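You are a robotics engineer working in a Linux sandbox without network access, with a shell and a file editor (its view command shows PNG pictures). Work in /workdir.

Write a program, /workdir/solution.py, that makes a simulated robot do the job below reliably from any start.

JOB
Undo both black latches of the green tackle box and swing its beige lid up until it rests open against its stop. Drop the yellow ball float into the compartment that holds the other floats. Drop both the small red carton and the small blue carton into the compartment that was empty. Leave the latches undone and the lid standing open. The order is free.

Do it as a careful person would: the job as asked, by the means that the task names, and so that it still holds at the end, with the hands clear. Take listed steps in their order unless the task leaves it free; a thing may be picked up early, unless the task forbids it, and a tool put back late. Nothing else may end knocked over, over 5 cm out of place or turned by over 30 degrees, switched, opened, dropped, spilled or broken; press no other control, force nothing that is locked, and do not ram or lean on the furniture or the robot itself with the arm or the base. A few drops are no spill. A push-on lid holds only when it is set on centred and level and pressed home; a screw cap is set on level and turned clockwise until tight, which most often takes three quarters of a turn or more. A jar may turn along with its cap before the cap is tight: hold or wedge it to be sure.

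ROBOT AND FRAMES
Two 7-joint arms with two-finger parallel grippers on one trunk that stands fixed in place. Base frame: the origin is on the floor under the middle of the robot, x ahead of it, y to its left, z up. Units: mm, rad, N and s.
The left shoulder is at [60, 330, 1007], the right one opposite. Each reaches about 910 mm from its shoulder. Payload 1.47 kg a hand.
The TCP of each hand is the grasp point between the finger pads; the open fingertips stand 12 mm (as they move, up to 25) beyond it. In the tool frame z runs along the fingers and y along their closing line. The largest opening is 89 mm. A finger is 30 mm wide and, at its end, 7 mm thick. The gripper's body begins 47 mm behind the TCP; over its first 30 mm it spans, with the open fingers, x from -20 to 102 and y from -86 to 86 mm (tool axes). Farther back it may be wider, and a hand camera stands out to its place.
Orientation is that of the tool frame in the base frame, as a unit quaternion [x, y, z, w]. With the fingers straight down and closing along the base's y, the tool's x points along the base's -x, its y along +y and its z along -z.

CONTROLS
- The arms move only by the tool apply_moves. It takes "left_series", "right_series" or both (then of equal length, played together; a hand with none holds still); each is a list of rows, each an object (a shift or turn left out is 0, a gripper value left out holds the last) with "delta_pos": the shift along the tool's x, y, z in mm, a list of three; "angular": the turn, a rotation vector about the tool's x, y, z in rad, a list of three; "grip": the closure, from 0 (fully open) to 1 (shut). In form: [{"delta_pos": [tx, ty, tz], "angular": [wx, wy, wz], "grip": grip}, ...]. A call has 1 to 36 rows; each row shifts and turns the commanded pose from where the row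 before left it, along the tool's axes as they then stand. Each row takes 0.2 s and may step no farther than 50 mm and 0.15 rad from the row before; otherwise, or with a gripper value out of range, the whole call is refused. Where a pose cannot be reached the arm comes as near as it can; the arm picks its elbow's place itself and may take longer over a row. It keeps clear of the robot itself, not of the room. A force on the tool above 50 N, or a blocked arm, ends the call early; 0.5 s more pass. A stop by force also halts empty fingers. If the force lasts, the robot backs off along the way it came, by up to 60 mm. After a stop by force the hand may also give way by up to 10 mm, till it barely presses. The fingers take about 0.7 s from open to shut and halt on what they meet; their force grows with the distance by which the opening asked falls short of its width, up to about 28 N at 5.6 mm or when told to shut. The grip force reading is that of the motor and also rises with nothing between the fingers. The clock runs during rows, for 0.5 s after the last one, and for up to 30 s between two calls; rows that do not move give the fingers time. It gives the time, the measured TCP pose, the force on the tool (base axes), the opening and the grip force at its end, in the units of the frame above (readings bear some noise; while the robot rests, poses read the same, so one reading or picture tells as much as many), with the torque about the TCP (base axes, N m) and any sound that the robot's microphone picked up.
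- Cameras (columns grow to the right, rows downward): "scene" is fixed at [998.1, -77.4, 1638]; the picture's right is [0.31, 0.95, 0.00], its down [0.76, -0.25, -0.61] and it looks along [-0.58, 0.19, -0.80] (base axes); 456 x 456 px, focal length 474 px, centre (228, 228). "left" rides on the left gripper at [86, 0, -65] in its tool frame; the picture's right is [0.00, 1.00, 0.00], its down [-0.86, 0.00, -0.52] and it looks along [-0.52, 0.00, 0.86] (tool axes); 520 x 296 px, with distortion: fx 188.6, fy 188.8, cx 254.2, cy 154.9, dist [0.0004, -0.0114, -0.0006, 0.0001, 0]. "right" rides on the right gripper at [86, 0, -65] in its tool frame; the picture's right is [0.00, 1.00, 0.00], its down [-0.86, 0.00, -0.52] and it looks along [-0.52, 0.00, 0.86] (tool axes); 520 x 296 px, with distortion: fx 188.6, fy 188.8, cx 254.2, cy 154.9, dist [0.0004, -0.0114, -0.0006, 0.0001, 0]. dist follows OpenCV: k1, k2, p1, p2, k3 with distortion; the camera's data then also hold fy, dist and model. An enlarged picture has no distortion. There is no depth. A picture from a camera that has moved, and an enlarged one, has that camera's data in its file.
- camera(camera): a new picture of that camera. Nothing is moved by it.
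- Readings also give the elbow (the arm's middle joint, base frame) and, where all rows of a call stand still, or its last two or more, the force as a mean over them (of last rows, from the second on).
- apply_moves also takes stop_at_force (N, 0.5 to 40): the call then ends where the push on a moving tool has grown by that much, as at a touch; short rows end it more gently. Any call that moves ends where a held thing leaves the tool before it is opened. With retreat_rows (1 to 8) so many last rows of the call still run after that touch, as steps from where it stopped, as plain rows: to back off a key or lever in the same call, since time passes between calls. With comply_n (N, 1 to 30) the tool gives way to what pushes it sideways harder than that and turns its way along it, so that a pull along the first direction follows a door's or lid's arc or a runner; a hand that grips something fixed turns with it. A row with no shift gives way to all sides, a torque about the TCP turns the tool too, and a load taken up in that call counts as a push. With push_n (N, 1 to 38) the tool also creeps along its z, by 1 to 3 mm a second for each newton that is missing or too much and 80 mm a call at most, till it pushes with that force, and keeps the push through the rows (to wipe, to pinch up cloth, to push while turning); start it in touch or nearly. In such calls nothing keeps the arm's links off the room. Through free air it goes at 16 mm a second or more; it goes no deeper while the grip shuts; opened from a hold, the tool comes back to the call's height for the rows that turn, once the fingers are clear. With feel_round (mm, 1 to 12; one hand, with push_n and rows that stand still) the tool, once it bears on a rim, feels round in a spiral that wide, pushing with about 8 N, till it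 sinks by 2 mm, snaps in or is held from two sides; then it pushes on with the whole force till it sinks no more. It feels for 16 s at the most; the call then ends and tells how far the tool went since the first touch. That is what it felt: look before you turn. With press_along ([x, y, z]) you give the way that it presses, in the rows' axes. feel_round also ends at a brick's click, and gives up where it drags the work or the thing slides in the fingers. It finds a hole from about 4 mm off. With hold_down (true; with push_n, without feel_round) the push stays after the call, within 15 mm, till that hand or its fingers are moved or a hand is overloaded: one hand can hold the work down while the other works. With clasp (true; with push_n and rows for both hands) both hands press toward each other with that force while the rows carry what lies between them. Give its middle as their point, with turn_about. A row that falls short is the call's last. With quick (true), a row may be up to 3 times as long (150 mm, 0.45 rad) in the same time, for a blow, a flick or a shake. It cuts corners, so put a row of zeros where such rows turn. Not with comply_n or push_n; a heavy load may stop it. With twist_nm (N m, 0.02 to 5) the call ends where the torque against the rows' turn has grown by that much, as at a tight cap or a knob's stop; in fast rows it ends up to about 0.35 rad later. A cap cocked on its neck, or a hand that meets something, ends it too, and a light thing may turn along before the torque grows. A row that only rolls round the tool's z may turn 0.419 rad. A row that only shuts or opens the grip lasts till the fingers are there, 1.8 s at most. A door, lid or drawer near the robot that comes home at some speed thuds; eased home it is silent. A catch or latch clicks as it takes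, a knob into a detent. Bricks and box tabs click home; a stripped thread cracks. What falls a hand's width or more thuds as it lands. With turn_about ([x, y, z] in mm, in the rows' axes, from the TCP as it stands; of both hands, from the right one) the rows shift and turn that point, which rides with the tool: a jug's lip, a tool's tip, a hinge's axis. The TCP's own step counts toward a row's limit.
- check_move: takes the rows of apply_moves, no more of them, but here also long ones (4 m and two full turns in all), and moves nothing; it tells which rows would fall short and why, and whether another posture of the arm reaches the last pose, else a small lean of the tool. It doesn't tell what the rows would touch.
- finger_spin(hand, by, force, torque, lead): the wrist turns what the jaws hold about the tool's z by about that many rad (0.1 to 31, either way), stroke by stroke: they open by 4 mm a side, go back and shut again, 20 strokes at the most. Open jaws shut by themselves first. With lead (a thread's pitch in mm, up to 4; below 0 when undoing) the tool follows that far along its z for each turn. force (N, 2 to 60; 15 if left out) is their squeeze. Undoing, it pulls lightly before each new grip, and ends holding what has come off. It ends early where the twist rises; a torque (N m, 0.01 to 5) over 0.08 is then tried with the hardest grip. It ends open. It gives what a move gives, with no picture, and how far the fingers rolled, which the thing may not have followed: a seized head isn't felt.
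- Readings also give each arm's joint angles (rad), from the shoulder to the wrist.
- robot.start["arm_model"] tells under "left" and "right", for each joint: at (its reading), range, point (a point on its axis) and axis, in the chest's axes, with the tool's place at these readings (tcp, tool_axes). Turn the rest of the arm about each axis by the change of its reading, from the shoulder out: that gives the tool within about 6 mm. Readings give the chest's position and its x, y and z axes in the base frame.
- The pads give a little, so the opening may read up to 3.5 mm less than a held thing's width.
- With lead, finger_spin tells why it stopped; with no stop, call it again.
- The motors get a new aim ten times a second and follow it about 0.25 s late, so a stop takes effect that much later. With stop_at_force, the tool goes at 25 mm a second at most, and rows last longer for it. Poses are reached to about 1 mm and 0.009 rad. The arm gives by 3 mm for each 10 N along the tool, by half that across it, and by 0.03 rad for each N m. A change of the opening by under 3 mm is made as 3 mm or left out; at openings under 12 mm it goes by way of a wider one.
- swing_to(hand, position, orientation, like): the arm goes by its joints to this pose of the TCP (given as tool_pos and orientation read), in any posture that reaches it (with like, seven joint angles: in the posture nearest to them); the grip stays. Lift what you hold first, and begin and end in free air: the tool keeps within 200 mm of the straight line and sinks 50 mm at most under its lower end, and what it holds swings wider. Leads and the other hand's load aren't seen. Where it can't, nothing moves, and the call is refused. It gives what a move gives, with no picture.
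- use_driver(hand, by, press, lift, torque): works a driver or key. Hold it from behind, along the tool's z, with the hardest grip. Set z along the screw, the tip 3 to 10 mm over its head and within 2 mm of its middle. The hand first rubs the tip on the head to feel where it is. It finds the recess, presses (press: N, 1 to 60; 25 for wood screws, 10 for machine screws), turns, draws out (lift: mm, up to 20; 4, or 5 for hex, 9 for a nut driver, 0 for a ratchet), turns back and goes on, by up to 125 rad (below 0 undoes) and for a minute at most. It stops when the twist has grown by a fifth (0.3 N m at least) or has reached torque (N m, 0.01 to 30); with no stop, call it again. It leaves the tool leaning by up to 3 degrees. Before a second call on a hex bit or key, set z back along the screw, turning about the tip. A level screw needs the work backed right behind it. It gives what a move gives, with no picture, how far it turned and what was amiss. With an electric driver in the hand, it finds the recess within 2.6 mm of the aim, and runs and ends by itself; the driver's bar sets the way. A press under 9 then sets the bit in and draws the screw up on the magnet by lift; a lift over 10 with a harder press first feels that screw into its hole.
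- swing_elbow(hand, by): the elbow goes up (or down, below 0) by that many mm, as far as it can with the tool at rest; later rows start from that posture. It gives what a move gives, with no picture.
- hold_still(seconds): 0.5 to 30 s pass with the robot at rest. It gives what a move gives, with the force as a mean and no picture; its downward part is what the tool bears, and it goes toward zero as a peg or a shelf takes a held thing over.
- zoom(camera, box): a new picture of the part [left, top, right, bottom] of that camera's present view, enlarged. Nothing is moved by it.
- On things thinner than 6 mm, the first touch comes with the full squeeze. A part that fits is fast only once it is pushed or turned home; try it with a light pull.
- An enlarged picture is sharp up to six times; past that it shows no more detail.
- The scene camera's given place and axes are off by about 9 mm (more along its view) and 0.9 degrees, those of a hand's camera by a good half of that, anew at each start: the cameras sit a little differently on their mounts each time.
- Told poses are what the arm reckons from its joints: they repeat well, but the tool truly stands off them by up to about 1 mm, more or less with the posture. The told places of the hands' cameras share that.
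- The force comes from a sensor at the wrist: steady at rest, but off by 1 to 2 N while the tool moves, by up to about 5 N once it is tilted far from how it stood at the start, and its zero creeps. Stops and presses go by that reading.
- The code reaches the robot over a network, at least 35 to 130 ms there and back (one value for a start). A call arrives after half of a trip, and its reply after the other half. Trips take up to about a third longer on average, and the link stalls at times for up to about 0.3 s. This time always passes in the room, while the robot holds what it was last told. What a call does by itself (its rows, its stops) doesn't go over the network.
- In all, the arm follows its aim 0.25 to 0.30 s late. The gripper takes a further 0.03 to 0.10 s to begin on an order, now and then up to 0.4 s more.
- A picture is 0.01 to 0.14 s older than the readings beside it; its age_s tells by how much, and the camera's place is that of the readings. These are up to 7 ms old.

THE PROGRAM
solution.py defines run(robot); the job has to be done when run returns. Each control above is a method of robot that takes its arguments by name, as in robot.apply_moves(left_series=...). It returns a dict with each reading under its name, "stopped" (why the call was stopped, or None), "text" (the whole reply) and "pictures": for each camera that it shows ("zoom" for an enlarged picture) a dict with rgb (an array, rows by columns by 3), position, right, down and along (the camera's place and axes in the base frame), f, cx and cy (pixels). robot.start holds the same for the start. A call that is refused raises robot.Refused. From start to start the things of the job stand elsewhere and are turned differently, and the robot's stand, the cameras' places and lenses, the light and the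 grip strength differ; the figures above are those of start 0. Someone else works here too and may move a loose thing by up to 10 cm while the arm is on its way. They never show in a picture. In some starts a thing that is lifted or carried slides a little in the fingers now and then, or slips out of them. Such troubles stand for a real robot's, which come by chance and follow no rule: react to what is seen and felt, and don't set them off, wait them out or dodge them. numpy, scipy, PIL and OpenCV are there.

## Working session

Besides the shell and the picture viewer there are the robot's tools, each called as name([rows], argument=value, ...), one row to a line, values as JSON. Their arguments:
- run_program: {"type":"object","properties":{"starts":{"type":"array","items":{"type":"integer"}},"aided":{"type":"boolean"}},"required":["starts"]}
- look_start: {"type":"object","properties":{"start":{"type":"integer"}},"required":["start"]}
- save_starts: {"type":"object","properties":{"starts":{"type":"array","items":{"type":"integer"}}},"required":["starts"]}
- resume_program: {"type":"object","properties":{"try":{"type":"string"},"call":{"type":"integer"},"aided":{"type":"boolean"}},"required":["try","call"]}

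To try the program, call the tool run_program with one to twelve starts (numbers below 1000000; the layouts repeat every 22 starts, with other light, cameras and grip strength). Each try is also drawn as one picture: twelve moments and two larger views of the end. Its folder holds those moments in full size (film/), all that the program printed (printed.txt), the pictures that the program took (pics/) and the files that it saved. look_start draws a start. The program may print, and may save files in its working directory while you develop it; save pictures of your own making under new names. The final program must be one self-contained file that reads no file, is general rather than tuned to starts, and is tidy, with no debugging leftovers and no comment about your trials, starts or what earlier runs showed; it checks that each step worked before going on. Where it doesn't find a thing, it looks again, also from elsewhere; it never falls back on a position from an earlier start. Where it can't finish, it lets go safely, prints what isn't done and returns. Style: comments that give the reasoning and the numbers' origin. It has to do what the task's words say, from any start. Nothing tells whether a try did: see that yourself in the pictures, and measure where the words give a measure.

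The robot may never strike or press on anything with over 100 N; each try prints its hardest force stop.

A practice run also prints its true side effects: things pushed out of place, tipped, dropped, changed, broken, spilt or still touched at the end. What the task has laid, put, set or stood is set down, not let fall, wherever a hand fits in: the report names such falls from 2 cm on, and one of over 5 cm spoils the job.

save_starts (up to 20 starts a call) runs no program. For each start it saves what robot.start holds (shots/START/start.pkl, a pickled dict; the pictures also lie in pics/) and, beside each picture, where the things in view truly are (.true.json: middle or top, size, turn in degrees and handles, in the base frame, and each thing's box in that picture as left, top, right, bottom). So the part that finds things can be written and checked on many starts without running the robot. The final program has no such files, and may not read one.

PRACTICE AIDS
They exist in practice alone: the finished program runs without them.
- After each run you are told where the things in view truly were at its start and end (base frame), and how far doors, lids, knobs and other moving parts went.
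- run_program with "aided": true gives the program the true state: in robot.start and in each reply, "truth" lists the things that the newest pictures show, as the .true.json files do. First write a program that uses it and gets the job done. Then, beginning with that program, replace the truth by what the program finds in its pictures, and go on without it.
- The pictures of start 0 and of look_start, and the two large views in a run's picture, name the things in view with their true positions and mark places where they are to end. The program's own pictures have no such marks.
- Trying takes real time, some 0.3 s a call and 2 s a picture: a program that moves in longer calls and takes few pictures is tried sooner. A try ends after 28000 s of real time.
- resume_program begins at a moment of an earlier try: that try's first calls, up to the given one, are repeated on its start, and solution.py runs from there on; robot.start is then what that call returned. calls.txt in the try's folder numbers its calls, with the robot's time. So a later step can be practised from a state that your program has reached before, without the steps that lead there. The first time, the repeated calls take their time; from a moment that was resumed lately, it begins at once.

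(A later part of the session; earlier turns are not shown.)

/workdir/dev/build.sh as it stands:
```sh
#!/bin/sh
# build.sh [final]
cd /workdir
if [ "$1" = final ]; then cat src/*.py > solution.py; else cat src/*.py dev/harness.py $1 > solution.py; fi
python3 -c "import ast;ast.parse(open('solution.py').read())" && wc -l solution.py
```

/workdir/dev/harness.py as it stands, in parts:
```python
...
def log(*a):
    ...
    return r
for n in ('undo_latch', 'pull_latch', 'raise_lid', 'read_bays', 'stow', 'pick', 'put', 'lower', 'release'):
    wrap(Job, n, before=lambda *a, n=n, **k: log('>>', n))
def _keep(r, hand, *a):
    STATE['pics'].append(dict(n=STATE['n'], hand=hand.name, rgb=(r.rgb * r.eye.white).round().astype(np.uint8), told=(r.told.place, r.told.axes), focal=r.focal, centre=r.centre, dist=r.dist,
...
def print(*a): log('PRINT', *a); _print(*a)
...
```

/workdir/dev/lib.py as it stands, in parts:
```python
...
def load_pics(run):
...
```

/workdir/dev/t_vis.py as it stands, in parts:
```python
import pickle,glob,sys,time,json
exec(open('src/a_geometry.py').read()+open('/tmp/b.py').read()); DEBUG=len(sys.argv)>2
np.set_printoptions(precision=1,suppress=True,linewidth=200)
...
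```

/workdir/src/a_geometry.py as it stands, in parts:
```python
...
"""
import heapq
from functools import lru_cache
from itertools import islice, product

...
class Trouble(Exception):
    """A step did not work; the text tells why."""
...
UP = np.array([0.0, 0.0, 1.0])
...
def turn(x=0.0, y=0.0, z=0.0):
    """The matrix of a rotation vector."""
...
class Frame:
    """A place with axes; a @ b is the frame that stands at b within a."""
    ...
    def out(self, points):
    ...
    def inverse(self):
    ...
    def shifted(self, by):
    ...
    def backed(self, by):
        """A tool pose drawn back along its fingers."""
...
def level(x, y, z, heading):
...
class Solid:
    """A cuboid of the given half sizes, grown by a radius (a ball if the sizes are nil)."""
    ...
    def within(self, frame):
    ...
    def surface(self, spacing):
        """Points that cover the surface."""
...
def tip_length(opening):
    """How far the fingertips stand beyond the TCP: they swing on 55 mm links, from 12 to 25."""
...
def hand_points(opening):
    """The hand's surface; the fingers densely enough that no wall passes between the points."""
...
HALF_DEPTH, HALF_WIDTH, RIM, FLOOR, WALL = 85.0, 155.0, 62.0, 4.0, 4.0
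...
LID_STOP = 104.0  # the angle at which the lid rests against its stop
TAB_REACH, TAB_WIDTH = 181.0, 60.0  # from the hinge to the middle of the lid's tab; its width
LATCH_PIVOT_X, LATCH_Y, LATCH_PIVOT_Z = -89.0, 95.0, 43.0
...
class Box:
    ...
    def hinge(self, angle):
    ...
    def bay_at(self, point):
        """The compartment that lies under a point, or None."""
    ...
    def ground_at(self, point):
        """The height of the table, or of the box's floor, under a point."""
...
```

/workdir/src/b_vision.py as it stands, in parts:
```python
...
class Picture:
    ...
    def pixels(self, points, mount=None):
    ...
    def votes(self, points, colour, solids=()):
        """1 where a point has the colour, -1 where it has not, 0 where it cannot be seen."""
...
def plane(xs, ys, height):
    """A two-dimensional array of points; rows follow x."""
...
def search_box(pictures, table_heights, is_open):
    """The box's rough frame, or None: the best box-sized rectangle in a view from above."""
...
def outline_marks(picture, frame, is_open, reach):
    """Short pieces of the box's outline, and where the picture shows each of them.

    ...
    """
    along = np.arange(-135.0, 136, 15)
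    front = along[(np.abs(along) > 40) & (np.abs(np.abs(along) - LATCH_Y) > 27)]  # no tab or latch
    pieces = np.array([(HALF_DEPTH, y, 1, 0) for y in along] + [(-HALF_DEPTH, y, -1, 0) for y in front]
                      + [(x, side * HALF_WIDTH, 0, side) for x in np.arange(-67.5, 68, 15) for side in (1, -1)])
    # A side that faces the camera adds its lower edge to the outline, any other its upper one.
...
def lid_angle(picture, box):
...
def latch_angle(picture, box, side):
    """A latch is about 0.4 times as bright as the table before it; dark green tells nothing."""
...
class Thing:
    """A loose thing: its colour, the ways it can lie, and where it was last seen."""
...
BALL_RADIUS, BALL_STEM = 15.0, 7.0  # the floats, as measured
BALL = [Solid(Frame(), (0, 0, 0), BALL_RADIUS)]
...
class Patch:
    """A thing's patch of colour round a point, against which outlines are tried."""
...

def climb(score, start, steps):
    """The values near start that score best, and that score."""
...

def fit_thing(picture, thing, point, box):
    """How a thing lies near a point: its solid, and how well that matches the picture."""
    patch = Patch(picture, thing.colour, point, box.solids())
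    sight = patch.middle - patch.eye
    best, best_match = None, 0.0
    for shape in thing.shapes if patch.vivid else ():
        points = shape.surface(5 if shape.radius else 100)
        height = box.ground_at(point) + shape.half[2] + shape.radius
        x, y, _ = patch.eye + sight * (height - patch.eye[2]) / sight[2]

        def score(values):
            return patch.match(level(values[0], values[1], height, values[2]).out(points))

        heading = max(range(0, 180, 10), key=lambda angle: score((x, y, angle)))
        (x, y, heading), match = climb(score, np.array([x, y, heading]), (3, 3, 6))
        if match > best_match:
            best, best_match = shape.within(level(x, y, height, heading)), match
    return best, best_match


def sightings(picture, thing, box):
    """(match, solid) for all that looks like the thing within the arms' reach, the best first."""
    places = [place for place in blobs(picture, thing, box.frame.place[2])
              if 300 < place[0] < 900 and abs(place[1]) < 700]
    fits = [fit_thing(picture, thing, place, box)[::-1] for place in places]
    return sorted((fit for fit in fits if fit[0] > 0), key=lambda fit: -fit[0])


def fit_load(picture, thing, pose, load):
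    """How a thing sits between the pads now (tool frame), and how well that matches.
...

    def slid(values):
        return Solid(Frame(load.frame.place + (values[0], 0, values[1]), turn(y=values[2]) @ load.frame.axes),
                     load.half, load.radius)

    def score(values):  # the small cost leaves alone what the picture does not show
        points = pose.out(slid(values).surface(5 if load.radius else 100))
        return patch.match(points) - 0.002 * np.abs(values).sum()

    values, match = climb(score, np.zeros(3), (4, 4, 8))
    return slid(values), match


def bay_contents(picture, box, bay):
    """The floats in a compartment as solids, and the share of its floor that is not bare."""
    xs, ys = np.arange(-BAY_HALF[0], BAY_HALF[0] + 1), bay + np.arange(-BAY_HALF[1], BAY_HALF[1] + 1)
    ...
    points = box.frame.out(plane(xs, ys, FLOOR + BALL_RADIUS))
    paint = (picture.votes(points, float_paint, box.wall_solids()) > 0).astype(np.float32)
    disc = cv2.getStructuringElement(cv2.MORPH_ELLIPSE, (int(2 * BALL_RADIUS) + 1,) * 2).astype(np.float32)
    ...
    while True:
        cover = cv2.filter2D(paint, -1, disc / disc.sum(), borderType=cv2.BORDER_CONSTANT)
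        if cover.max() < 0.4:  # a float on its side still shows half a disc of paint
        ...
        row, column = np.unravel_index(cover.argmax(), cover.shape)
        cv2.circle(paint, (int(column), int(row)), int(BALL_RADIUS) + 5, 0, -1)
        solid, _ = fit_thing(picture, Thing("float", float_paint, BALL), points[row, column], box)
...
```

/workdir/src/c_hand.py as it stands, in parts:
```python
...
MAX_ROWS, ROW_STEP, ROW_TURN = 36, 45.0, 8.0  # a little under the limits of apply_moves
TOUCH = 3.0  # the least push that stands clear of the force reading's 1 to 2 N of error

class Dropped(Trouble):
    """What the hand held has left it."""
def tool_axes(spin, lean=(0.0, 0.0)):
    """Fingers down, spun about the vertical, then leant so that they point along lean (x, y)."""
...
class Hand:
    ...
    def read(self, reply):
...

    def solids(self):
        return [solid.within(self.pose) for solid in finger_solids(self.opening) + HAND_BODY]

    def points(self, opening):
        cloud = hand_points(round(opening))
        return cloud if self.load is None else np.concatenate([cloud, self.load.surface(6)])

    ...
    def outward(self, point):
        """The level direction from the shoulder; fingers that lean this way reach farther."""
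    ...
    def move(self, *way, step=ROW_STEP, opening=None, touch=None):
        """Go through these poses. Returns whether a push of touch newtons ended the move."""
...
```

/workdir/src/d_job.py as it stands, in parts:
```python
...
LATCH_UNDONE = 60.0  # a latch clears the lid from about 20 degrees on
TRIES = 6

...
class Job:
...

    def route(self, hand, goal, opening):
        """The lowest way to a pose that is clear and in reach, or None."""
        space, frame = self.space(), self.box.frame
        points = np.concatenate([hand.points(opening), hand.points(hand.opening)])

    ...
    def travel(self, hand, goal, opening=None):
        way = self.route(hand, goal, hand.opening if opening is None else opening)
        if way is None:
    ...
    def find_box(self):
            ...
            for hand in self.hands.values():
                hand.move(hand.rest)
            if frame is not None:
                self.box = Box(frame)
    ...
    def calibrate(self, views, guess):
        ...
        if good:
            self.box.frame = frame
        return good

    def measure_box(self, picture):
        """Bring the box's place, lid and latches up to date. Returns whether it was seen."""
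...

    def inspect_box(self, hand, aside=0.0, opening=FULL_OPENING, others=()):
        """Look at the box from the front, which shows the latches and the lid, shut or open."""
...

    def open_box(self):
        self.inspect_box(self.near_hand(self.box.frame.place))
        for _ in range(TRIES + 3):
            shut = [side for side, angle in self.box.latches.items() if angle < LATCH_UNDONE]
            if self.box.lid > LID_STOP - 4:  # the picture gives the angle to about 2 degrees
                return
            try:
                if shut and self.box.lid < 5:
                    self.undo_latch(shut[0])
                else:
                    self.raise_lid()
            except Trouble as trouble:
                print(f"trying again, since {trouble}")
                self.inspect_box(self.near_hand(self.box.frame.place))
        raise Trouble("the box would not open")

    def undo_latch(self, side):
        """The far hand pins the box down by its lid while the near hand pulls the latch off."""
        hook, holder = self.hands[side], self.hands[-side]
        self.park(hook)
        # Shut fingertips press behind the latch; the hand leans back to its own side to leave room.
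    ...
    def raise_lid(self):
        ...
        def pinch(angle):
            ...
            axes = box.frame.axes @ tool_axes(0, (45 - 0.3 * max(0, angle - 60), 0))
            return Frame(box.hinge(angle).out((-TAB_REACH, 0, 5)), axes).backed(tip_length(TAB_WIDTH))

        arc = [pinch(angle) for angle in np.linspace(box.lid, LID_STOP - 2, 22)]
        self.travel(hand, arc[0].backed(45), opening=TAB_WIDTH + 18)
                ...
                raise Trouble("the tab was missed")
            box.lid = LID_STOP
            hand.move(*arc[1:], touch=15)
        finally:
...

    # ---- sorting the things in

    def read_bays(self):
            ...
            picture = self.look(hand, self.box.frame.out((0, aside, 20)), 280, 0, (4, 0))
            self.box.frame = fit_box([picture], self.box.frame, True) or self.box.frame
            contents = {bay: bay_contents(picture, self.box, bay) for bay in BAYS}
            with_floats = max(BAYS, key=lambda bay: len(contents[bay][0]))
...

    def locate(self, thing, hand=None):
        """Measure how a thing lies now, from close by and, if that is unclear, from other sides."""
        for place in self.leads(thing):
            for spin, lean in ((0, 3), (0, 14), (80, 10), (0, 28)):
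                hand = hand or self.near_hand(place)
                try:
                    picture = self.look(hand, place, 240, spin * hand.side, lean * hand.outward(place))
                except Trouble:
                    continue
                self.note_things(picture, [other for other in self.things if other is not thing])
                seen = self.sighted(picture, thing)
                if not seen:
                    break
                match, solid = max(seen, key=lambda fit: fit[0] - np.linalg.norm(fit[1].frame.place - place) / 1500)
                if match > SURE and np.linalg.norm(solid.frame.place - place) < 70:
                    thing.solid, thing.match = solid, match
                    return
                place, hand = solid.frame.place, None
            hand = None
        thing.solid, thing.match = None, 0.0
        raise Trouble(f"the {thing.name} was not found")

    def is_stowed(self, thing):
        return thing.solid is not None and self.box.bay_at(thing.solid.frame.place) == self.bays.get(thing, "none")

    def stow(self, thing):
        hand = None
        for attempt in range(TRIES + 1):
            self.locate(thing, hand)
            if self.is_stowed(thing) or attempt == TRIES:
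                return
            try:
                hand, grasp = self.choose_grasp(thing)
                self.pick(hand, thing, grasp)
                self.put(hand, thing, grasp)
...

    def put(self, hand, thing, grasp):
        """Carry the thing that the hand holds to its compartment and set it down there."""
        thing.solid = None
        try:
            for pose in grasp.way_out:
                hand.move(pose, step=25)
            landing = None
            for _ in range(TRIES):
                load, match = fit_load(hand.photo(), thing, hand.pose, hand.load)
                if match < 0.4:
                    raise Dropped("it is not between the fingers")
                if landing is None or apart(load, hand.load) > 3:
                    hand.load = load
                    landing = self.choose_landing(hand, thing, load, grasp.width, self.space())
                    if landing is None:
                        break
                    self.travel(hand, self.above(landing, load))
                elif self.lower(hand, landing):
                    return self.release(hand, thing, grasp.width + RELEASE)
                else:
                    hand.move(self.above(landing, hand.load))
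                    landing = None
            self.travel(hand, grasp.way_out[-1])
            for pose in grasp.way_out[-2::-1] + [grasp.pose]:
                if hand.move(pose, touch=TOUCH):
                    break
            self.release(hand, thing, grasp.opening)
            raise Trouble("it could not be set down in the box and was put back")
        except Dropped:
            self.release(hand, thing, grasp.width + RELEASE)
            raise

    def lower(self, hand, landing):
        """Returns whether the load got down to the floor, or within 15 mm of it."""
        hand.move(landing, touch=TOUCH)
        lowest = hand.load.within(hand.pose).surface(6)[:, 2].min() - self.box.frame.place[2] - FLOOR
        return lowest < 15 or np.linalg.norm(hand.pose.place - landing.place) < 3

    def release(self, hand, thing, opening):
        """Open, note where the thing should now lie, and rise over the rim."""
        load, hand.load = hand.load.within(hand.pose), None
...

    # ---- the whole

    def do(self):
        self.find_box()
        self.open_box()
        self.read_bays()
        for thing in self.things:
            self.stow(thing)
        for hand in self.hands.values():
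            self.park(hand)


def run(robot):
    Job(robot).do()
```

run_program(starts=[0], aided=true)

```text
start 0: the program ran to its end; ended at 83 s after 54 calls; force stops 0; side effects: none; picture: runs/019_start0/film.png
truly, at the start (base frame, mm): left tackle box latch middle [561.0, 145.0, 823.0], turned to -0.0 degrees (shut 0.0, open 80.0); right tackle box latch middle [561.0, -45.0, 823.0], turned to -0.0 degrees (shut 0.0, open 80.0); tackle box lid middle [649.0, 50.0, 827.0], turned to -0.0 degrees (shut 0.0, open 104.0); fishing float middle [656.0, -147.0, 778.0], turned -161.0 degrees; carton of swivels middle [539.0, -206.0, 770.0], turned -145.0 degrees; carton of snaps middle [652.0, 330.0, 770.0], turned 127.0 degrees
truly, at the end (base frame, mm): left tackle box latch middle [561.0, 145.0, 823.0], turned to -0.0 degrees (shut 0.0, open 80.0); right tackle box latch middle [561.0, -45.0, 823.0], turned to -0.0 degrees (shut 0.0, open 80.0); tackle box lid middle [649.0, 50.0, 827.0], turned to -0.0 degrees (shut 0.0, open 104.0); fishing float middle [656.0, -147.0, 778.0], turned -161.0 degrees; carton of swivels middle [539.0, -206.0, 770.0], turned -145.0 degrees; carton of snaps middle [652.0, 330.0, 770.0], turned 127.0 degrees
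truly, parts that move: left tackle box latch turns from 0 (shut) to 80 (open) degrees: -0 at the start, -0 to -0 on the way, -0 at the end; right tackle box latch turns from 0 (shut) to 80 (open) degrees: -0 at the start, -0 to -0 on the way, -0 at the end; tackle box lid turns from 0 (shut) to 104 (open) degrees: -0 at the start, -0 to -0 on the way, -0 at the end
, 1.009, 0.258, 0.777, -0.223, 1.374, -0.923] [299.9, 194.0, 1119.9] None
(650, -100, 880) every row is in reach
  at left 14.0 [650.0, -100.0, 880.8] [0.51, 0.977, 0.262, 0.873, -0.243, 1.18, -0.853] [290.3, 186.0, 1128.9] None
(600, 200, 900) every row is in reach
  at left 19.0 [601.0, 199.7, 900.7] [-0.307, 0.283, 0.579, 1.99, -0.236, 0.749, -2.74] [187.1, 340.1, 1276.0] None
(650, 330, 900) every row is in reach
  at left 25.6 [651.6, 329.3, 901.9] [-0.024, 0.463, 0.033, 1.613, -0.021, 1.065, 0.012] [238.0, 333.0, 1246.1] None
(700, 480, 850) every row is in reach
  at left 30.6 [702.1, 479.9, 852.4] [-0.443, 0.796, 0.33, 1.255, -0.26, 1.131, -2.192] [288.1, 419.2, 1177.3] None
(480, 200, 850) every row is in reach
  at left 34.2 [480.3, 199.8, 849.1] [-0.454, 0.105, 0.759, 2.32, -0.113, 0.75, -2.756] [138.0, 328.1, 1294.0] None
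(650, -100, 880) every row is in reach
  at left 38.7 [650.3, -100.7, 878.4] [0.464, 0.995, 0.363, 0.867, -0.332, 1.187, -0.817] [295.0, 191.1, 1124.8] None
rest left 43.2 [399.7, 328.7, 1105.8] [-0.206, -0.464, 0.157, 2.079, 0.07, 1.524, -2.421] [-21.0, 304.9, 1291.8] None
(600, 30, 1000) every row is in reach
  at right 47.8 [600.0, 28.9, 1000.0] [0.363, 0.49, 0.307, 1.356, -0.166, 1.147, -0.892] [225.0, -251.4, 1241.9] None
(650, 50, 880) every row is in reach
  at right 51.0 [650.3, 49.4, 880.5] [0.466, 1.007, 0.255, 0.782, -0.218, 1.372, -0.923] [300.0, -195.1, 1120.9] None
(650, 100, 880) every row is in reach
  at right 54.1 [650.0, 98.9, 879.4] [0.504, 0.967, 0.26, 0.895, -0.234, 1.162, -0.852] [290.0, -187.8, 1132.1] None
(600, -200, 900) every row is in reach
  at right 58.5 [599.8, -200.6, 900.1] [-0.309, 0.281, 0.579, 1.99, -0.225, 0.752, -2.752] [187.0, -339.9, 1275.9] None
(650, -330, 900) every row is in reach
  at right 65.1 [650.0, -330.3, 900.4] [-0.026, 0.459, 0.033, 1.621, -0.017, 1.061, 0.009] [237.0, -333.2, 1246.0] None
(700, -480, 850) every row is in reach
  at right 70.2 [699.5, -480.4, 851.1] [-0.445, 0.789, 0.326, 1.269, -0.26, 1.126, -2.189] [286.0, -419.0, 1178.1] None
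(480, -200, 850) every row is in reach
  at right 73.7 [480.2, -201.0, 850.2] [-0.454, 0.105, 0.756, 2.314, -0.105, 0.759, -2.765] [136.9, -328.0, 1294.0] None
(650, 100, 880) every row is in reach
  at right 78.3 [650.2, 99.2, 879.7] [0.457, 0.984, 0.367, 0.885, -0.33, 1.178, -0.819] [295.0, -193.1, 1128.1] None
rest right 83.4 [400.3, -329.5, 1107.4] [-0.216, -0.461, 0.162, 2.072, 0.07, 1.529, -2.433] [-20.0, -303.8, 1292.1] None
```

```bash
cd /workdir && cat >> dev/lib.py <<'EOF'
def true_box(p):
    """true frame from the latches/lid truth"""
    L=p.T
    t=L.get('tackle box')
    if t: return level(t['centre'][0],t['centre'][1],760,t['yaw']+90)
def draw(p,lines=(),dots=(),k=3):
    im=cv2.resize(np.clip(p.rgb*1.4,0,255).astype(np.uint8),None,fx=k,fy=k,interpolation=cv2.INTER_CUBIC)
    for px,c in dots:
        for q in np.atleast_2d(px): cv2.circle(im,tuple(np.rint((q+.5)*k-.5).astype(int).tolist()),2,c,-1)
    return im
def save(ims,f='/workdir/m.png',cols=1):
    while len(ims)%cols: ims.append(ims[0]*0)
    cv2.imwrite(f,np.vstack([np.hstack(ims[i:i+cols]) for i in range(0,len(ims),cols)])[...,::-1])
EOF
cat > /tmp/t.py <<'EOF'
exec(open('/workdir/dev/lib.py').read())
P={p.n:p for p in load_pics('016_start0')}
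ims=[]
for n in (91,94):
    p=P[n]; print(p.T['tackle box'], p.T['tackle box lid'])
    for reach,f in ((14,p.box.frame),(2,true_box(p).shifted((1.5,-1.2,-1)))):
        m,found,nor,seen=outline_marks(p,f,True,reach)
        print(n,reach,len(m),seen)
        ims.append(draw(p,dots=[(p.pixels(f.out(m)),(255,0,0)),(found,(0,255,255))])[100:650,300:1250])
save(ims,cols=2)
EOF
python3 /tmp/t.py
```

```text
{'name': 'tackle box', 'centre': [666.0, 44.0, 791.0], 'size': [310.0, 170.0, 62.0], 'yaw': -90.0, 'tilt': 0, 'foot_top_z': [760.0, 822.0]} {'name': 'tackle box lid', 'centre': [770.0, 44.0, 909.0], 'handles': [[786.0, 44.0, 1002.0]], 'moves': 'turns', 'axis': [0.0, 1.0, 0.0], 'pivot': [753.0, 44.0, 822.0], 'now': 98.5, 'shut_open': [0.0, 104.0]}
91 14 44 45
91 2 27 45
{'name': 'tackle box', 'centre': [666.0, 44.0, 791.0], 'size': [310.0, 170.0, 62.0], 'yaw': -90.0, 'tilt': 0, 'foot_top_z': [760.0, 822.0]} {'name': 'tackle box lid', 'centre': [770.0, 44.0, 909.0], 'handles': [[786.0, 44.0, 1002.0]], 'moves': 'turns', 'axis': [0.0, 1.0, 0.0], 'pivot': [753.0, 44.0, 822.0], 'now': 98.5, 'shut_open': [0.0, 104.0]}
94 14 45 45
94 2 25 45
```

View /workdir/m.png

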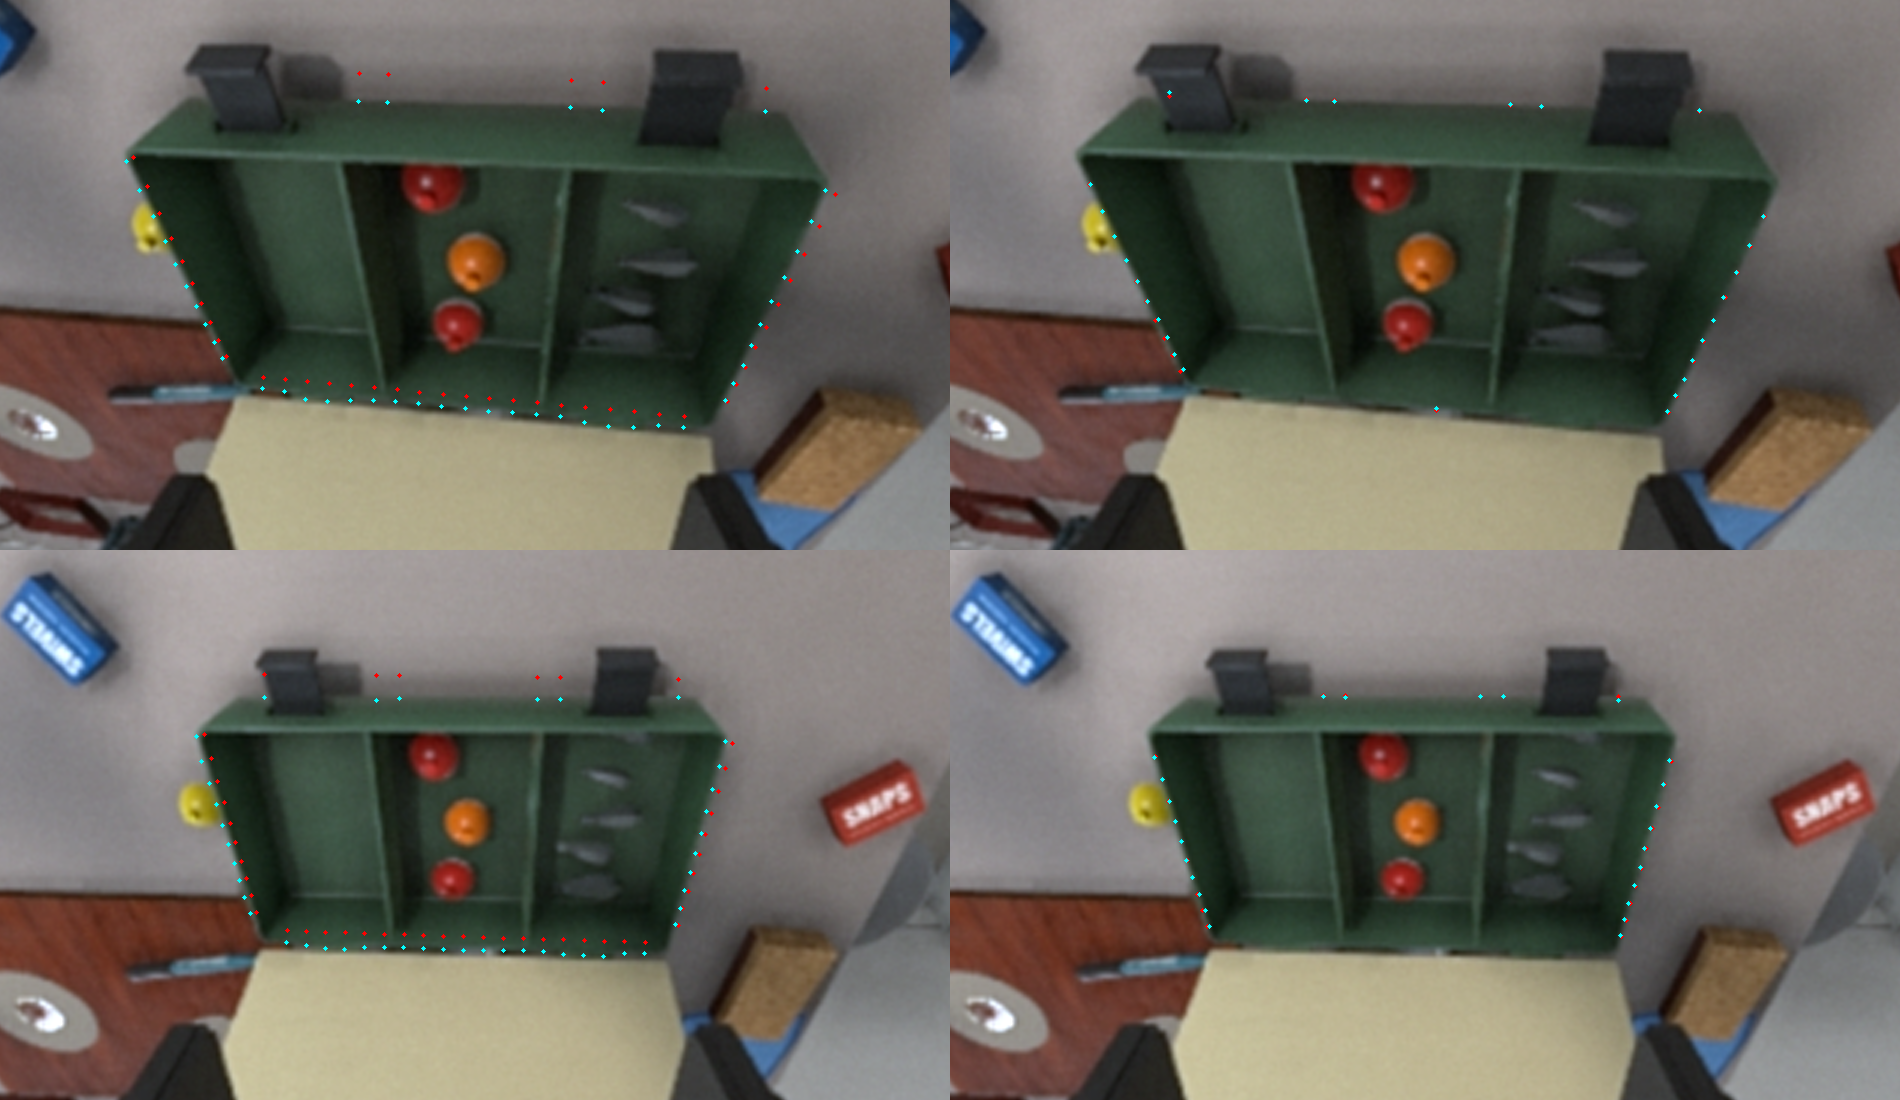

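```bash
cd /workdir && python3 - <<'EOF'
def sub(f, old, new, n=1):
    s=open(f).read(); assert s.count(old)==n, (f, old[:60], s.count(old)); open(f,'w').write(s.replace(old,new))
def between(f, a, b, new):
    s=open(f).read(); i=s.index(a); j=s.index(b,i) if b else len(s); open(f,'w').write(s[:i]+new+s[j:])
A,B,C,D=['src/'+x for x in ('a_geometry.py','b_vision.py','c_hand.py','d_job.py')]

sub(A,'TAB_REACH, TAB_WIDTH = 181.0, 60.0  # from the hinge to the middle of the lid\'s tab; its width',
      'TAB_REACH, TAB_WIDTH = 185.0, 60.0  # from the hinge to the outer half of the lid\'s tab; its width')

sub(B,'''    front = along[(np.abs(along) > 40) & (np.abs(np.abs(along) - LATCH_Y) > 27)]  # no tab or latch
    pieces = np.array([(HALF_DEPTH, y, 1, 0) for y in along] + [(-HALF_DEPTH, y, -1, 0) for y in front]
''','''    front = along[(is_open | (np.abs(along) > 40)) & (np.abs(np.abs(along) - LATCH_Y) > 27)]  # no tab or latch
    back = [] if is_open else along  # the foot of the open lid would be taken for the back rim
    pieces = np.array([(HALF_DEPTH, y, 1, 0) for y in back] + [(-HALF_DEPTH, y, -1, 0) for y in front]
''')

sub(B,'''def climb(score''','''SPHERE = Solid(Frame(), (0, 0, 0), 1.0).surface(0.1)


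def paint(solid, eye, tilt):
    """Points whose outline is that of a thing's coloured part. A float is white below its
    equator and has a stem on top; tilt (x, y) tells how it has rolled."""
    if not solid.radius:
        return solid.corners()
    pole, view = turn(*tilt)[:, 2], eye - solid.frame.place
    cap = solid.radius * SPHERE[(SPHERE @ pole >= 0) & (SPHERE @ view > solid.radius)]
    stem = pole * (solid.radius + BALL_STEM - 4) + 4 * SPHERE[::40]
    return solid.frame.place + np.concatenate([cap, stem[stem @ view > -4 * np.linalg.norm(view)]])


def climb(score''')
between(B,'def fit_thing','def sightings','''def fit_thing(picture, thing, point, box):
    """How a thing lies near a point: its solid, and how well that matches the picture."""
    patch = Patch(picture, thing.colour, point, box.solids())
    sight = patch.middle - patch.eye
    best, best_match = None, 0.0
    for shape in thing.shapes if patch.vivid else ():
        height = box.ground_at(point) + shape.half[2] + shape.radius
        x, y, _ = patch.eye + sight * (height - patch.eye[2]) / sight[2]

        def lying(values):  # x, y and a carton's heading or a float's tilt
            return shape.within(level(values[0], values[1], height, 0 if shape.radius else values[2]))

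        def score(values):
            return patch.match(paint(lying(values), patch.eye, values[2:]))

        if shape.radius:
            values, match = max((climb(score, (x, y, *tilt), (3, 3, 25, 25))
                                 for tilt in ((0, 0), (60, 0), (-30, 50), (-30, -50))), key=lambda fit: fit[1])
        else:
            heading = max(range(0, 180, 10), key=lambda angle: score((x, y, angle)))
            values, match = climb(score, (x, y, heading), (3, 3, 6))
        if match > best_match:
            best, best_match = lying(values), match
    return best, best_match


''')
between(B,'    def slid(values):','def bay_contents','''    def slid(values):
        axes = load.frame.axes if load.radius else turn(y=values[2]) @ load.frame.axes
        return Solid(Frame(load.frame.place + (values[0], 0, values[1]), axes), load.half, load.radius)

    def score(values):  # the small cost leaves alone what the picture does not show
        cost = 0.002 * np.abs(values[:2] if load.radius else values).sum()
        return patch.match(paint(slid(values).within(pose), patch.eye, values[2:])) - cost

    steps = (4, 4, 25, 25) if load.radius else (4, 4, 8)
    values, match = climb(score, np.zeros(len(steps)), steps)
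    return slid(values), match


''')
sub(B,'''    paint = (picture.votes(points, float_paint''','''    painted = (picture.votes(points, float_paint''')
sub(B,'cv2.filter2D(paint, -1','cv2.filter2D(painted, -1')
sub(B,'cv2.circle(paint, ','cv2.circle(painted, ')

sub(C,'''TOUCH = 3.0''','''ELBOW_UP = [0, -0.2, 0, 2.0, 0, 1.5, -2.3]  # joint angles (rad) of an arm that lies in an upright plane
TOUCH = 3.0''')
sub(C,'''    def solids(self):
        return [solid.within(self.pose) for solid in finger_solids''','''    def unfold(self):
        """Go to rest with the elbow up. In the posture in which the arm starts, the first joint
        meets its stop before the stretched arm gets across the robot's middle."""
        try:
            self.read(self.robot.swing_to(hand=self.name, position=self.rest.place.tolist(), like=ELBOW_UP,
                                          orientation=Rotation.from_matrix(self.rest.axes).as_quat().tolist()))
            self.aim = self.pose
        except self.robot.Refused:
            self.move(self.rest)

    def solids(self):
        return [solid.within(self.pose) for solid in finger_solids''')
sub(C,'''    def points(self, opening):
        cloud = hand_points(round(opening))
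''','''    def points(self, opening=None):
        cloud = hand_points(round(self.opening if opening is None else opening))
''')

sub(D,'''    def route(self, hand, goal, opening):''','''    def route(self, hand, goal, opening=None):''')
sub(D,'hand.points(opening), hand.points(hand.opening)]','hand.points(opening), hand.points()]')
sub(D,'way = self.route(hand, goal, hand.opening if opening is None else opening)','way = self.route(hand, goal, opening)')
sub(D,'''                hand.move(hand.rest)
''','''                hand.unfold()
''')
between(D,'    def measure_box','    def inspect_box','''    def move_box(self, frame):
        """Note a new place of the box and of what lies in it. Returns how far a corner went."""
        shift = frame @ self.box.frame.inverse()
        self.floats = [solid.within(shift) for solid in self.floats]
        for thing in self.things:
            if thing.solid and self.box.bay_at(thing.solid.frame.place) is not None:
                thing.solid = thing.solid.within(shift)
        corners = self.box.frame.out(plane((-HALF_DEPTH, HALF_DEPTH), (-HALF_WIDTH, HALF_WIDTH), 0))
        self.box.frame = frame
        return np.linalg.norm(shift.out(corners) - corners, axis=-1).max()

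    def measure_box(self, picture):
        """Bring the box's place, lid and latches up to date. Returns whether it was seen."""
        box = self.box
        was_open = box.lid > 45
        for is_open, anew in product((was_open, not was_open), (False, True)):
            guess = search_box([picture], [box.frame.place[2]], is_open) if anew else box.frame
            frame = guess and fit_box([picture], guess, is_open)
            if frame:
                self.move_box(frame)
                box.lid = lid_angle(picture, box) if is_open else 0.0
                box.latches = {side: latch_angle(picture, box, side) for side in box.latches}
                return True
        return False

''')
between(D,'    def open_box','    def undo_latch','''    def open_box(self):
        box = self.box
        self.inspect_box(self.near_hand(box.frame.place))
        for _ in range(TRIES + 4):
            shut = [side for side, angle in box.latches.items() if angle < LATCH_UNDONE]
            try:
                if box.lid > 80:
                    self.push_lid()
                    if box.lid > LID_OPEN:
                        return
                elif shut and box.lid < 5:
                    self.undo_latch(shut[0])
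                else:
                    self.raise_lid()
            except Trouble as trouble:
                print(f"trying again, since {trouble}")
                self.inspect_box(self.near_hand(box.frame.place))
        raise Trouble("the box would not open")

''')
sub(D,'''TRIES = 6''','''LID_OPEN = LID_STOP - 5  # a picture gives the lid's angle to about 3 degrees
TRIES = 6''')
sub(D,'''            return Frame(box.hinge(angle).out((-TAB_REACH, 0, 5)), axes).backed(tip_length(TAB_WIDTH))

        arc = [pinch(angle) for angle in np.linspace(box.lid, LID_STOP - 2, 22)]''','''            # The tab pivots about the middle of what the pads cover of it, 3 short of their ends.
            return Frame(box.hinge(angle).out((-TAB_REACH, 0, 5)), axes).backed(tip_length(TAB_WIDTH) - 3)

        upright = LID_STOP - 7  # past its balance, and short of the stop, where the box would tip
        arc = [pinch(angle) for angle in np.linspace(box.lid, upright, 22)]''')
sub(D,'''            box.lid = LID_STOP
            hand.move(*arc[1:], touch=15)''','''            box.lid = upright
            hand.move(*arc[1:], touch=15)''')
sub(D,'''    # ---- sorting the things in
''','''    def push_lid(self):
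        """Ease the upright lid against its stop with the shut fingertips."""
        box = self.box
        hand = self.near_hand(box.frame.place)
        axes = box.frame.axes @ tool_axes(0, (45, 0))

        def corner_at(angle):  # the tips' foremost corner on the lid's inner face
            return Frame(box.hinge(angle).out((-150, 0, 0)) + 15 * axes[:, 0], axes).backed(tip_length(0))

        ready = corner_at(box.lid - 12)
        self.travel(hand, ready, opening=0)
        hand.move(corner_at(LID_STOP + 1.2), touch=10)  # 3 mm more cover the error of the box's place
        box.lid = LID_STOP
        hand.move(ready, step=8)
        self.inspect_box(hand)

    # ---- sorting the things in
''')
sub(D,'''            self.box.frame = fit_box([picture], self.box.frame, True) or self.box.frame
''','''            self.move_box(fit_box([picture], self.box.frame, True) or self.box.frame)
''')
between(D,'    def locate','    def stow','''    def locate(self, thing, hand=None):
        """Measure how a thing lies now, from close by and, if that is unclear, from other sides."""
        for place in self.leads(thing):
            fits = []
            for spin, lean in ((0, 3), (0, 14), (80, 10), (0, 28)):
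                hand = hand or self.near_hand(place)
                try:
                    picture = self.look(hand, place, 240, spin * hand.side, lean * hand.outward(place))
                except Trouble:
                    hand = None
                    continue
                self.note_things(picture, [other for other in self.things if other is not thing])
                seen = self.sighted(picture, thing)
                if not seen:
                    break
                match, solid = max(seen, key=lambda fit: fit[0] - np.linalg.norm(fit[1].frame.place - place) / 1500)
                if np.linalg.norm(solid.frame.place - place) < 70:  # else it is seen too slantwise
                    fits.append((match, solid))
                    if match > SURE:
                        break
                place, hand = solid.frame.place, None
            match, solid = max(fits, key=lambda fit: fit[0], default=(0.0, None))
            # A thing that leans on another matches less well; then three views have to show it.
            if match > SURE or len(fits) > 2:
                thing.solid, thing.match = solid, match
                return
            hand = None
        thing.solid, thing.match = None, 0.0
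        raise Trouble(f"the {thing.name} was not found")

    def is_stowed(self, thing):
        return thing.solid is not None and self.box.bay_at(thing.solid.frame.place) == self.bays.get(thing, "none")

''')
between(D,'    def put(','    def lower','''    def put(self, hand, thing, grasp):
        """Set the thing that the hand holds down in its compartment or, failing that, put it back."""
        thing.solid = None
        try:
            self.carry_in(hand, thing, grasp)
        except Trouble as trouble:
            if not isinstance(trouble, Dropped):
                self.take_back(hand, grasp)
            raise
        finally:
            self.release(hand, thing, grasp.width + RELEASE)

    def carry_in(self, hand, thing, grasp):
        for pose in grasp.way_out:
            hand.move(pose, step=25)
        landing, inspected = None, False
        for _ in range(TRIES):
            # The thing may have slid in the fingers, and someone may have moved the box.
            picture = hand.photo()
            load, match = fit_load(picture, thing, hand.pose, hand.load)
            if match < 0.4:
                raise Dropped("it is not between the fingers")
            changed = landing is None or apart(load, hand.load) > 3
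            if landing is not None and not inspected:
                frame = fit_box([picture], self.box.frame, True)
                if frame is None or apart_on_box(frame, self.box.frame) > 5:
                    self.inspect_box(hand, opening=None)
                    changed = inspected = True
            if changed:
                hand.load = load
                landing = self.choose_landing(hand, thing, load, grasp.width, self.space())
                if landing is None:
                    break
                self.travel(hand, self.above(landing, load))
            elif self.lower(hand, landing):
                return
            else:
                hand.move(self.above(landing, hand.load))
                landing = None
        raise Trouble("it could not be set down in the box")

    def take_back(self, hand, grasp):
        """Lower a load to where it came from or, if there is no way there, straight down."""
        way = self.route(hand, grasp.way_out[-1])
        if way is None:
            down = [hand.aim.shifted((grasp.pose.place[2] - hand.aim.place[2]) * UP)]
        else:
            self.follow(hand, way)
            down = grasp.way_out[-2::-1] + [grasp.pose]
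        for pose in down:
            if hand.move(pose, touch=TOUCH):
                return

''')
sub(D,'''        corners = self.box.frame.out(plane((-HALF_DEPTH, HALF_DEPTH), (-HALF_WIDTH, HALF_WIDTH), 0))
        self.box.frame = frame
        return np.linalg.norm(shift.out(corners) - corners, axis=-1).max()
''','''        self.box.frame = frame
''')
sub(D,'''what lies in it. Returns how far a corner went."""''','''what lies in it."""''')
sub(D,'apart_on_box(frame, self.box.frame) > 5','np.linalg.norm(frame.place - self.box.frame.place) > 6')
between(D,'    # ---- the whole',None,'''    # ---- the whole

    def do(self):
        self.find_box()
        self.open_box()
        self.read_bays()
        for _ in range(2):
            for thing in self.things:
                try:
                    if not self.is_stowed(thing):
                        self.stow(thing)
                except Trouble as trouble:
                    print(f"going on, though {trouble}")
            self.review()
            if not self.undone():
                return
            if self.box.lid <= LID_OPEN:
                self.open_box()

    def review(self):
        """A last look at the box and, one by one, at whatever that does not show in its place."""
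        hand = self.near_hand(self.box.frame.place)
        self.inspect_box(hand)
        picture = self.look(hand, self.box.frame.out((0, -50, 20)), 280, 0, (4, 0))
        for thing in filter(self.is_stowed, self.things):
            if not any(self.box.bay_at(solid.frame.place) == self.bays[thing] for _, solid in self.sighted(picture, thing)):
                with suppress(Trouble):
                    self.locate(thing)

    def undone(self):
        if self.box is None:
            return ["everything"]
        steps = [(f"undoing the {self.hands[side].name} latch", angle >= LATCH_UNDONE)
                 for side, angle in self.box.latches.items()]
        steps += [("opening the lid", self.box.lid > LID_OPEN)]
        steps += [(f"putting in the {thing.name}", self.is_stowed(thing)) for thing in self.things]
        return [name for name, done in steps if not done]

    def withdraw(self):
        """Take the hands clear; each step has already let go of what it held."""
        for hand in self.hands.values() if self.box else ():
            with suppress(Trouble, self.robot.Refused):
                if self.route(hand, hand.rest) is None:
                    hand.move(hand.aim.backed(80))
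                self.park(hand)


def run(robot):
    job = Job(robot)
    try:
        job.do()
    except (Trouble, robot.Refused) as trouble:
        print(f"giving up, since {trouble}")
    job.withdraw()
    undone = job.undone()
    print("not done: " + ", ".join(undone) if undone else "all done")
''')
sub(A,'import heapq\n','import heapq\nfrom contextlib import suppress\n')

H='dev/harness.py'
sub(H,"for n in ('undo_latch', 'pull_latch', 'raise_lid',","for n in ('undo_latch', 'pull_latch', 'raise_lid', 'push_lid', 'review', 'take_back',")
sub(H,"def _keep(","""_fb = fit_box
def fit_box(ps, guess, *a, **k):
    import sys
    r = _fb(ps, guess, *a, **k)
    if sys._getframe(1).f_code.co_name == 'carry_in': log('BOXCHECK', r and (r.place - guess.place, round(r.heading() - guess.heading(), 1)))
    return r
def _keep(""")
EOF
cat > /tmp/t.py <<'EOF'
exec(open('/workdir/dev/lib.py').read())
import time
P={p.n:p for p in load_pics('016_start0')}
for n in (91,94,106,109,114,127):
    p=P[n]; f=fit_box([p],p.box.frame,True); T=true_box(p)
    if f: p.box.frame=f
    print(n, f and T and (f.place-T.place, round(f.heading()-T.heading(),1)), lid_angle(p,p.box), p.T.get('tackle box lid',{}).get('now'))
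th=Thing('y',yellow,BALL)
for n,p in P.items():
    if 112<n<175 and n!=127:
        tr=[t for t in p.d['truth'] if t['name']=='fishing float' and t['centre'][1]<-100]
        t0=time.time(); s=sightings(p,th,p.box)
        print(n,[('%.2f'%m,(x.frame.place-tr[0]['centre'])) for m,x in s], tr[0]['tilt'], tr[0]['size'],'%.2fs'%(time.time()-t0))
p=P[127]; load=BALL[0].within(Frame((656,-147,775))).within(Frame((655.8,-146.9,787.4),p.pose.axes).inverse())
s,m=fit_load(p,th,p.pose,load); print(m,s.frame.place,load.frame.place)
EOF
python3 /tmp/t.py; dev/build.sh
```

```text
91 (array([ 1.59, -1.32, -0.99]), np.float64(0.2)) 96.0 98.5
94 (array([ 2.41, -1.73, -0.99]), np.float64(-0.1)) 101.0 98.5
106 (array([ 1.64, -2.24, -0.99]), np.float64(0.7)) 102.0 104.0
109 (array([ 3.01, -2.29, -0.99]), np.float64(0.6)) 100.0 104.0
114 None 114.0 104.0
127 None 114.0 104.0
114 [('0.93', array([ 1.12, -1.18, -3.99]))] 0 [32.0, 30.0, 37.0] 0.21s
122 [('0.96', array([ 0.28, -0.53, -3.99]))] 0 [32.0, 30.0, 37.0] 0.22s
139 [('0.96', array([ 0.21, -0.74, -3.99]))] 42 [32.0, 30.0, 37.0] 0.35s
142 [('0.97', array([-0.68, -0.64, -3.99]))] 42 [32.0, 30.0, 37.0] 0.38s
145 [('0.95', array([-1.65, -0.11, -3.99]))] 42 [32.0, 30.0, 37.0] 0.23s
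148 [('0.97', array([-1.54, -0.53, -3.99]))] 42 [32.0, 30.0, 37.0] 0.52s
151 [('0.98', array([ 0.39,  0.55, -3.99]))] 42 [32.0, 30.0, 37.0] 0.21s
154 [('0.93', array([ 0.7 , -0.68, -3.99]))] 42 [32.0, 30.0, 37.0] 0.35s
157 [('0.98', array([-0.74, -0.65, -3.99]))] 42 [32.0, 30.0, 37.0] 0.22s
160 [('0.95', array([-0.84,  0.09, -3.99]))] 42 [32.0, 30.0, 37.0] 0.21s
163 [('0.97', array([-1.04, -0.23, -3.99])), ('0.11', array([ 28.59, 244.98,   0.01]))] 42 [32.0, 30.0, 37.0] 0.41s
168 [('0.94', array([-2.87, -2.44, -3.99]))] 42 [32.0, 30.0, 37.0] 0.21s
173 [('0.95', array([-0.04, -0.98, -3.99])), ('0.03', array([ 18.3 , 247.36,   0.01]))] 42 [32.0, 30.0, 37.0] 0.41s
0.9223079816816377 [ 1.85  0.21 11.45] [-0.12  0.21 12.4 ]
1530 solution.py
```

```bash
cd /workdir && sed -i 's/^LID_OPEN = LID_STOP - 5  # a picture gives the lid.s angle to about 3 degrees/LID_OPEN = LID_STOP - 8  # a picture gives the lid'"'"'s angle to about 4 degrees/' src/d_job.py && grep -n "^LID_OPEN" src/d_job.py && dev/build.sh
```

```text
7:LID_OPEN = LID_STOP - 8  # a picture gives the lid's angle to about 4 degrees
1530 solution.py
```

run_program(starts=[0], aided=true)

```text
start 0: the program ran to its end; ended at 338 s after 222 calls; force stops 0; side effects: none; picture: runs/020_start0/film.png
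truly, at the start (base frame, mm): left tackle box latch middle [561.0, 145.0, 823.0], turned to -0.0 degrees (shut 0.0, open 80.0); right tackle box latch middle [561.0, -45.0, 823.0], turned to -0.0 degrees (shut 0.0, open 80.0); tackle box lid middle [649.0, 50.0, 827.0], turned to -0.0 degrees (shut 0.0, open 104.0); fishing float middle [656.0, -147.0, 778.0], turned -161.0 degrees; carton of swivels middle [539.0, -206.0, 770.0], turned -145.0 degrees; carton of snaps middle [652.0, 330.0, 770.0], turned 127.0 degrees
truly, at the end (base frame, mm): left tackle box latch middle [561.0, 140.0, 807.0], turned to 80.0 degrees (shut 0.0, open 80.0); right tackle box latch middle [562.0, -50.0, 807.0], turned to 80.0 degrees (shut 0.0, open 80.0); tackle box lid middle [783.0, 46.0, 906.0], turned to 104.0 degrees (shut 0.0, open 104.0); fishing float middle [723.0, 69.0, 782.0], turned -161.0 degrees; tackle box float compartment top [670.0, 44.0, 764.0], turned -90.0 degrees; carton of swivels middle [714.0, -69.0, 774.0], turned -89.0 degrees; tackle box flasher compartment top [670.0, -58.0, 764.0], turned -90.0 degrees; carton of snaps middle [652.0, -69.0, 774.0], turned 90.0 degrees; small lead sinker middle [607.0, 154.0, 770.0], turned -92.0 degrees; small lead sinker middle [637.0, 146.0, 770.0], turned -99.0 degrees
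truly, parts that move: left tackle box latch turns from 0 (shut) to 80 (open) degrees: -0 at the start, -0 to 80 on the way, 80 at the end; right tackle box latch turns from 0 (shut) to 80 (open) degrees: -0 at the start, -0 to 80 on the way, 80 at the end; tackle box lid turns from 0 (shut) to 104 (open) degrees: -0 at the start, -0 to 104 on the way, 104 at the end
all done
```

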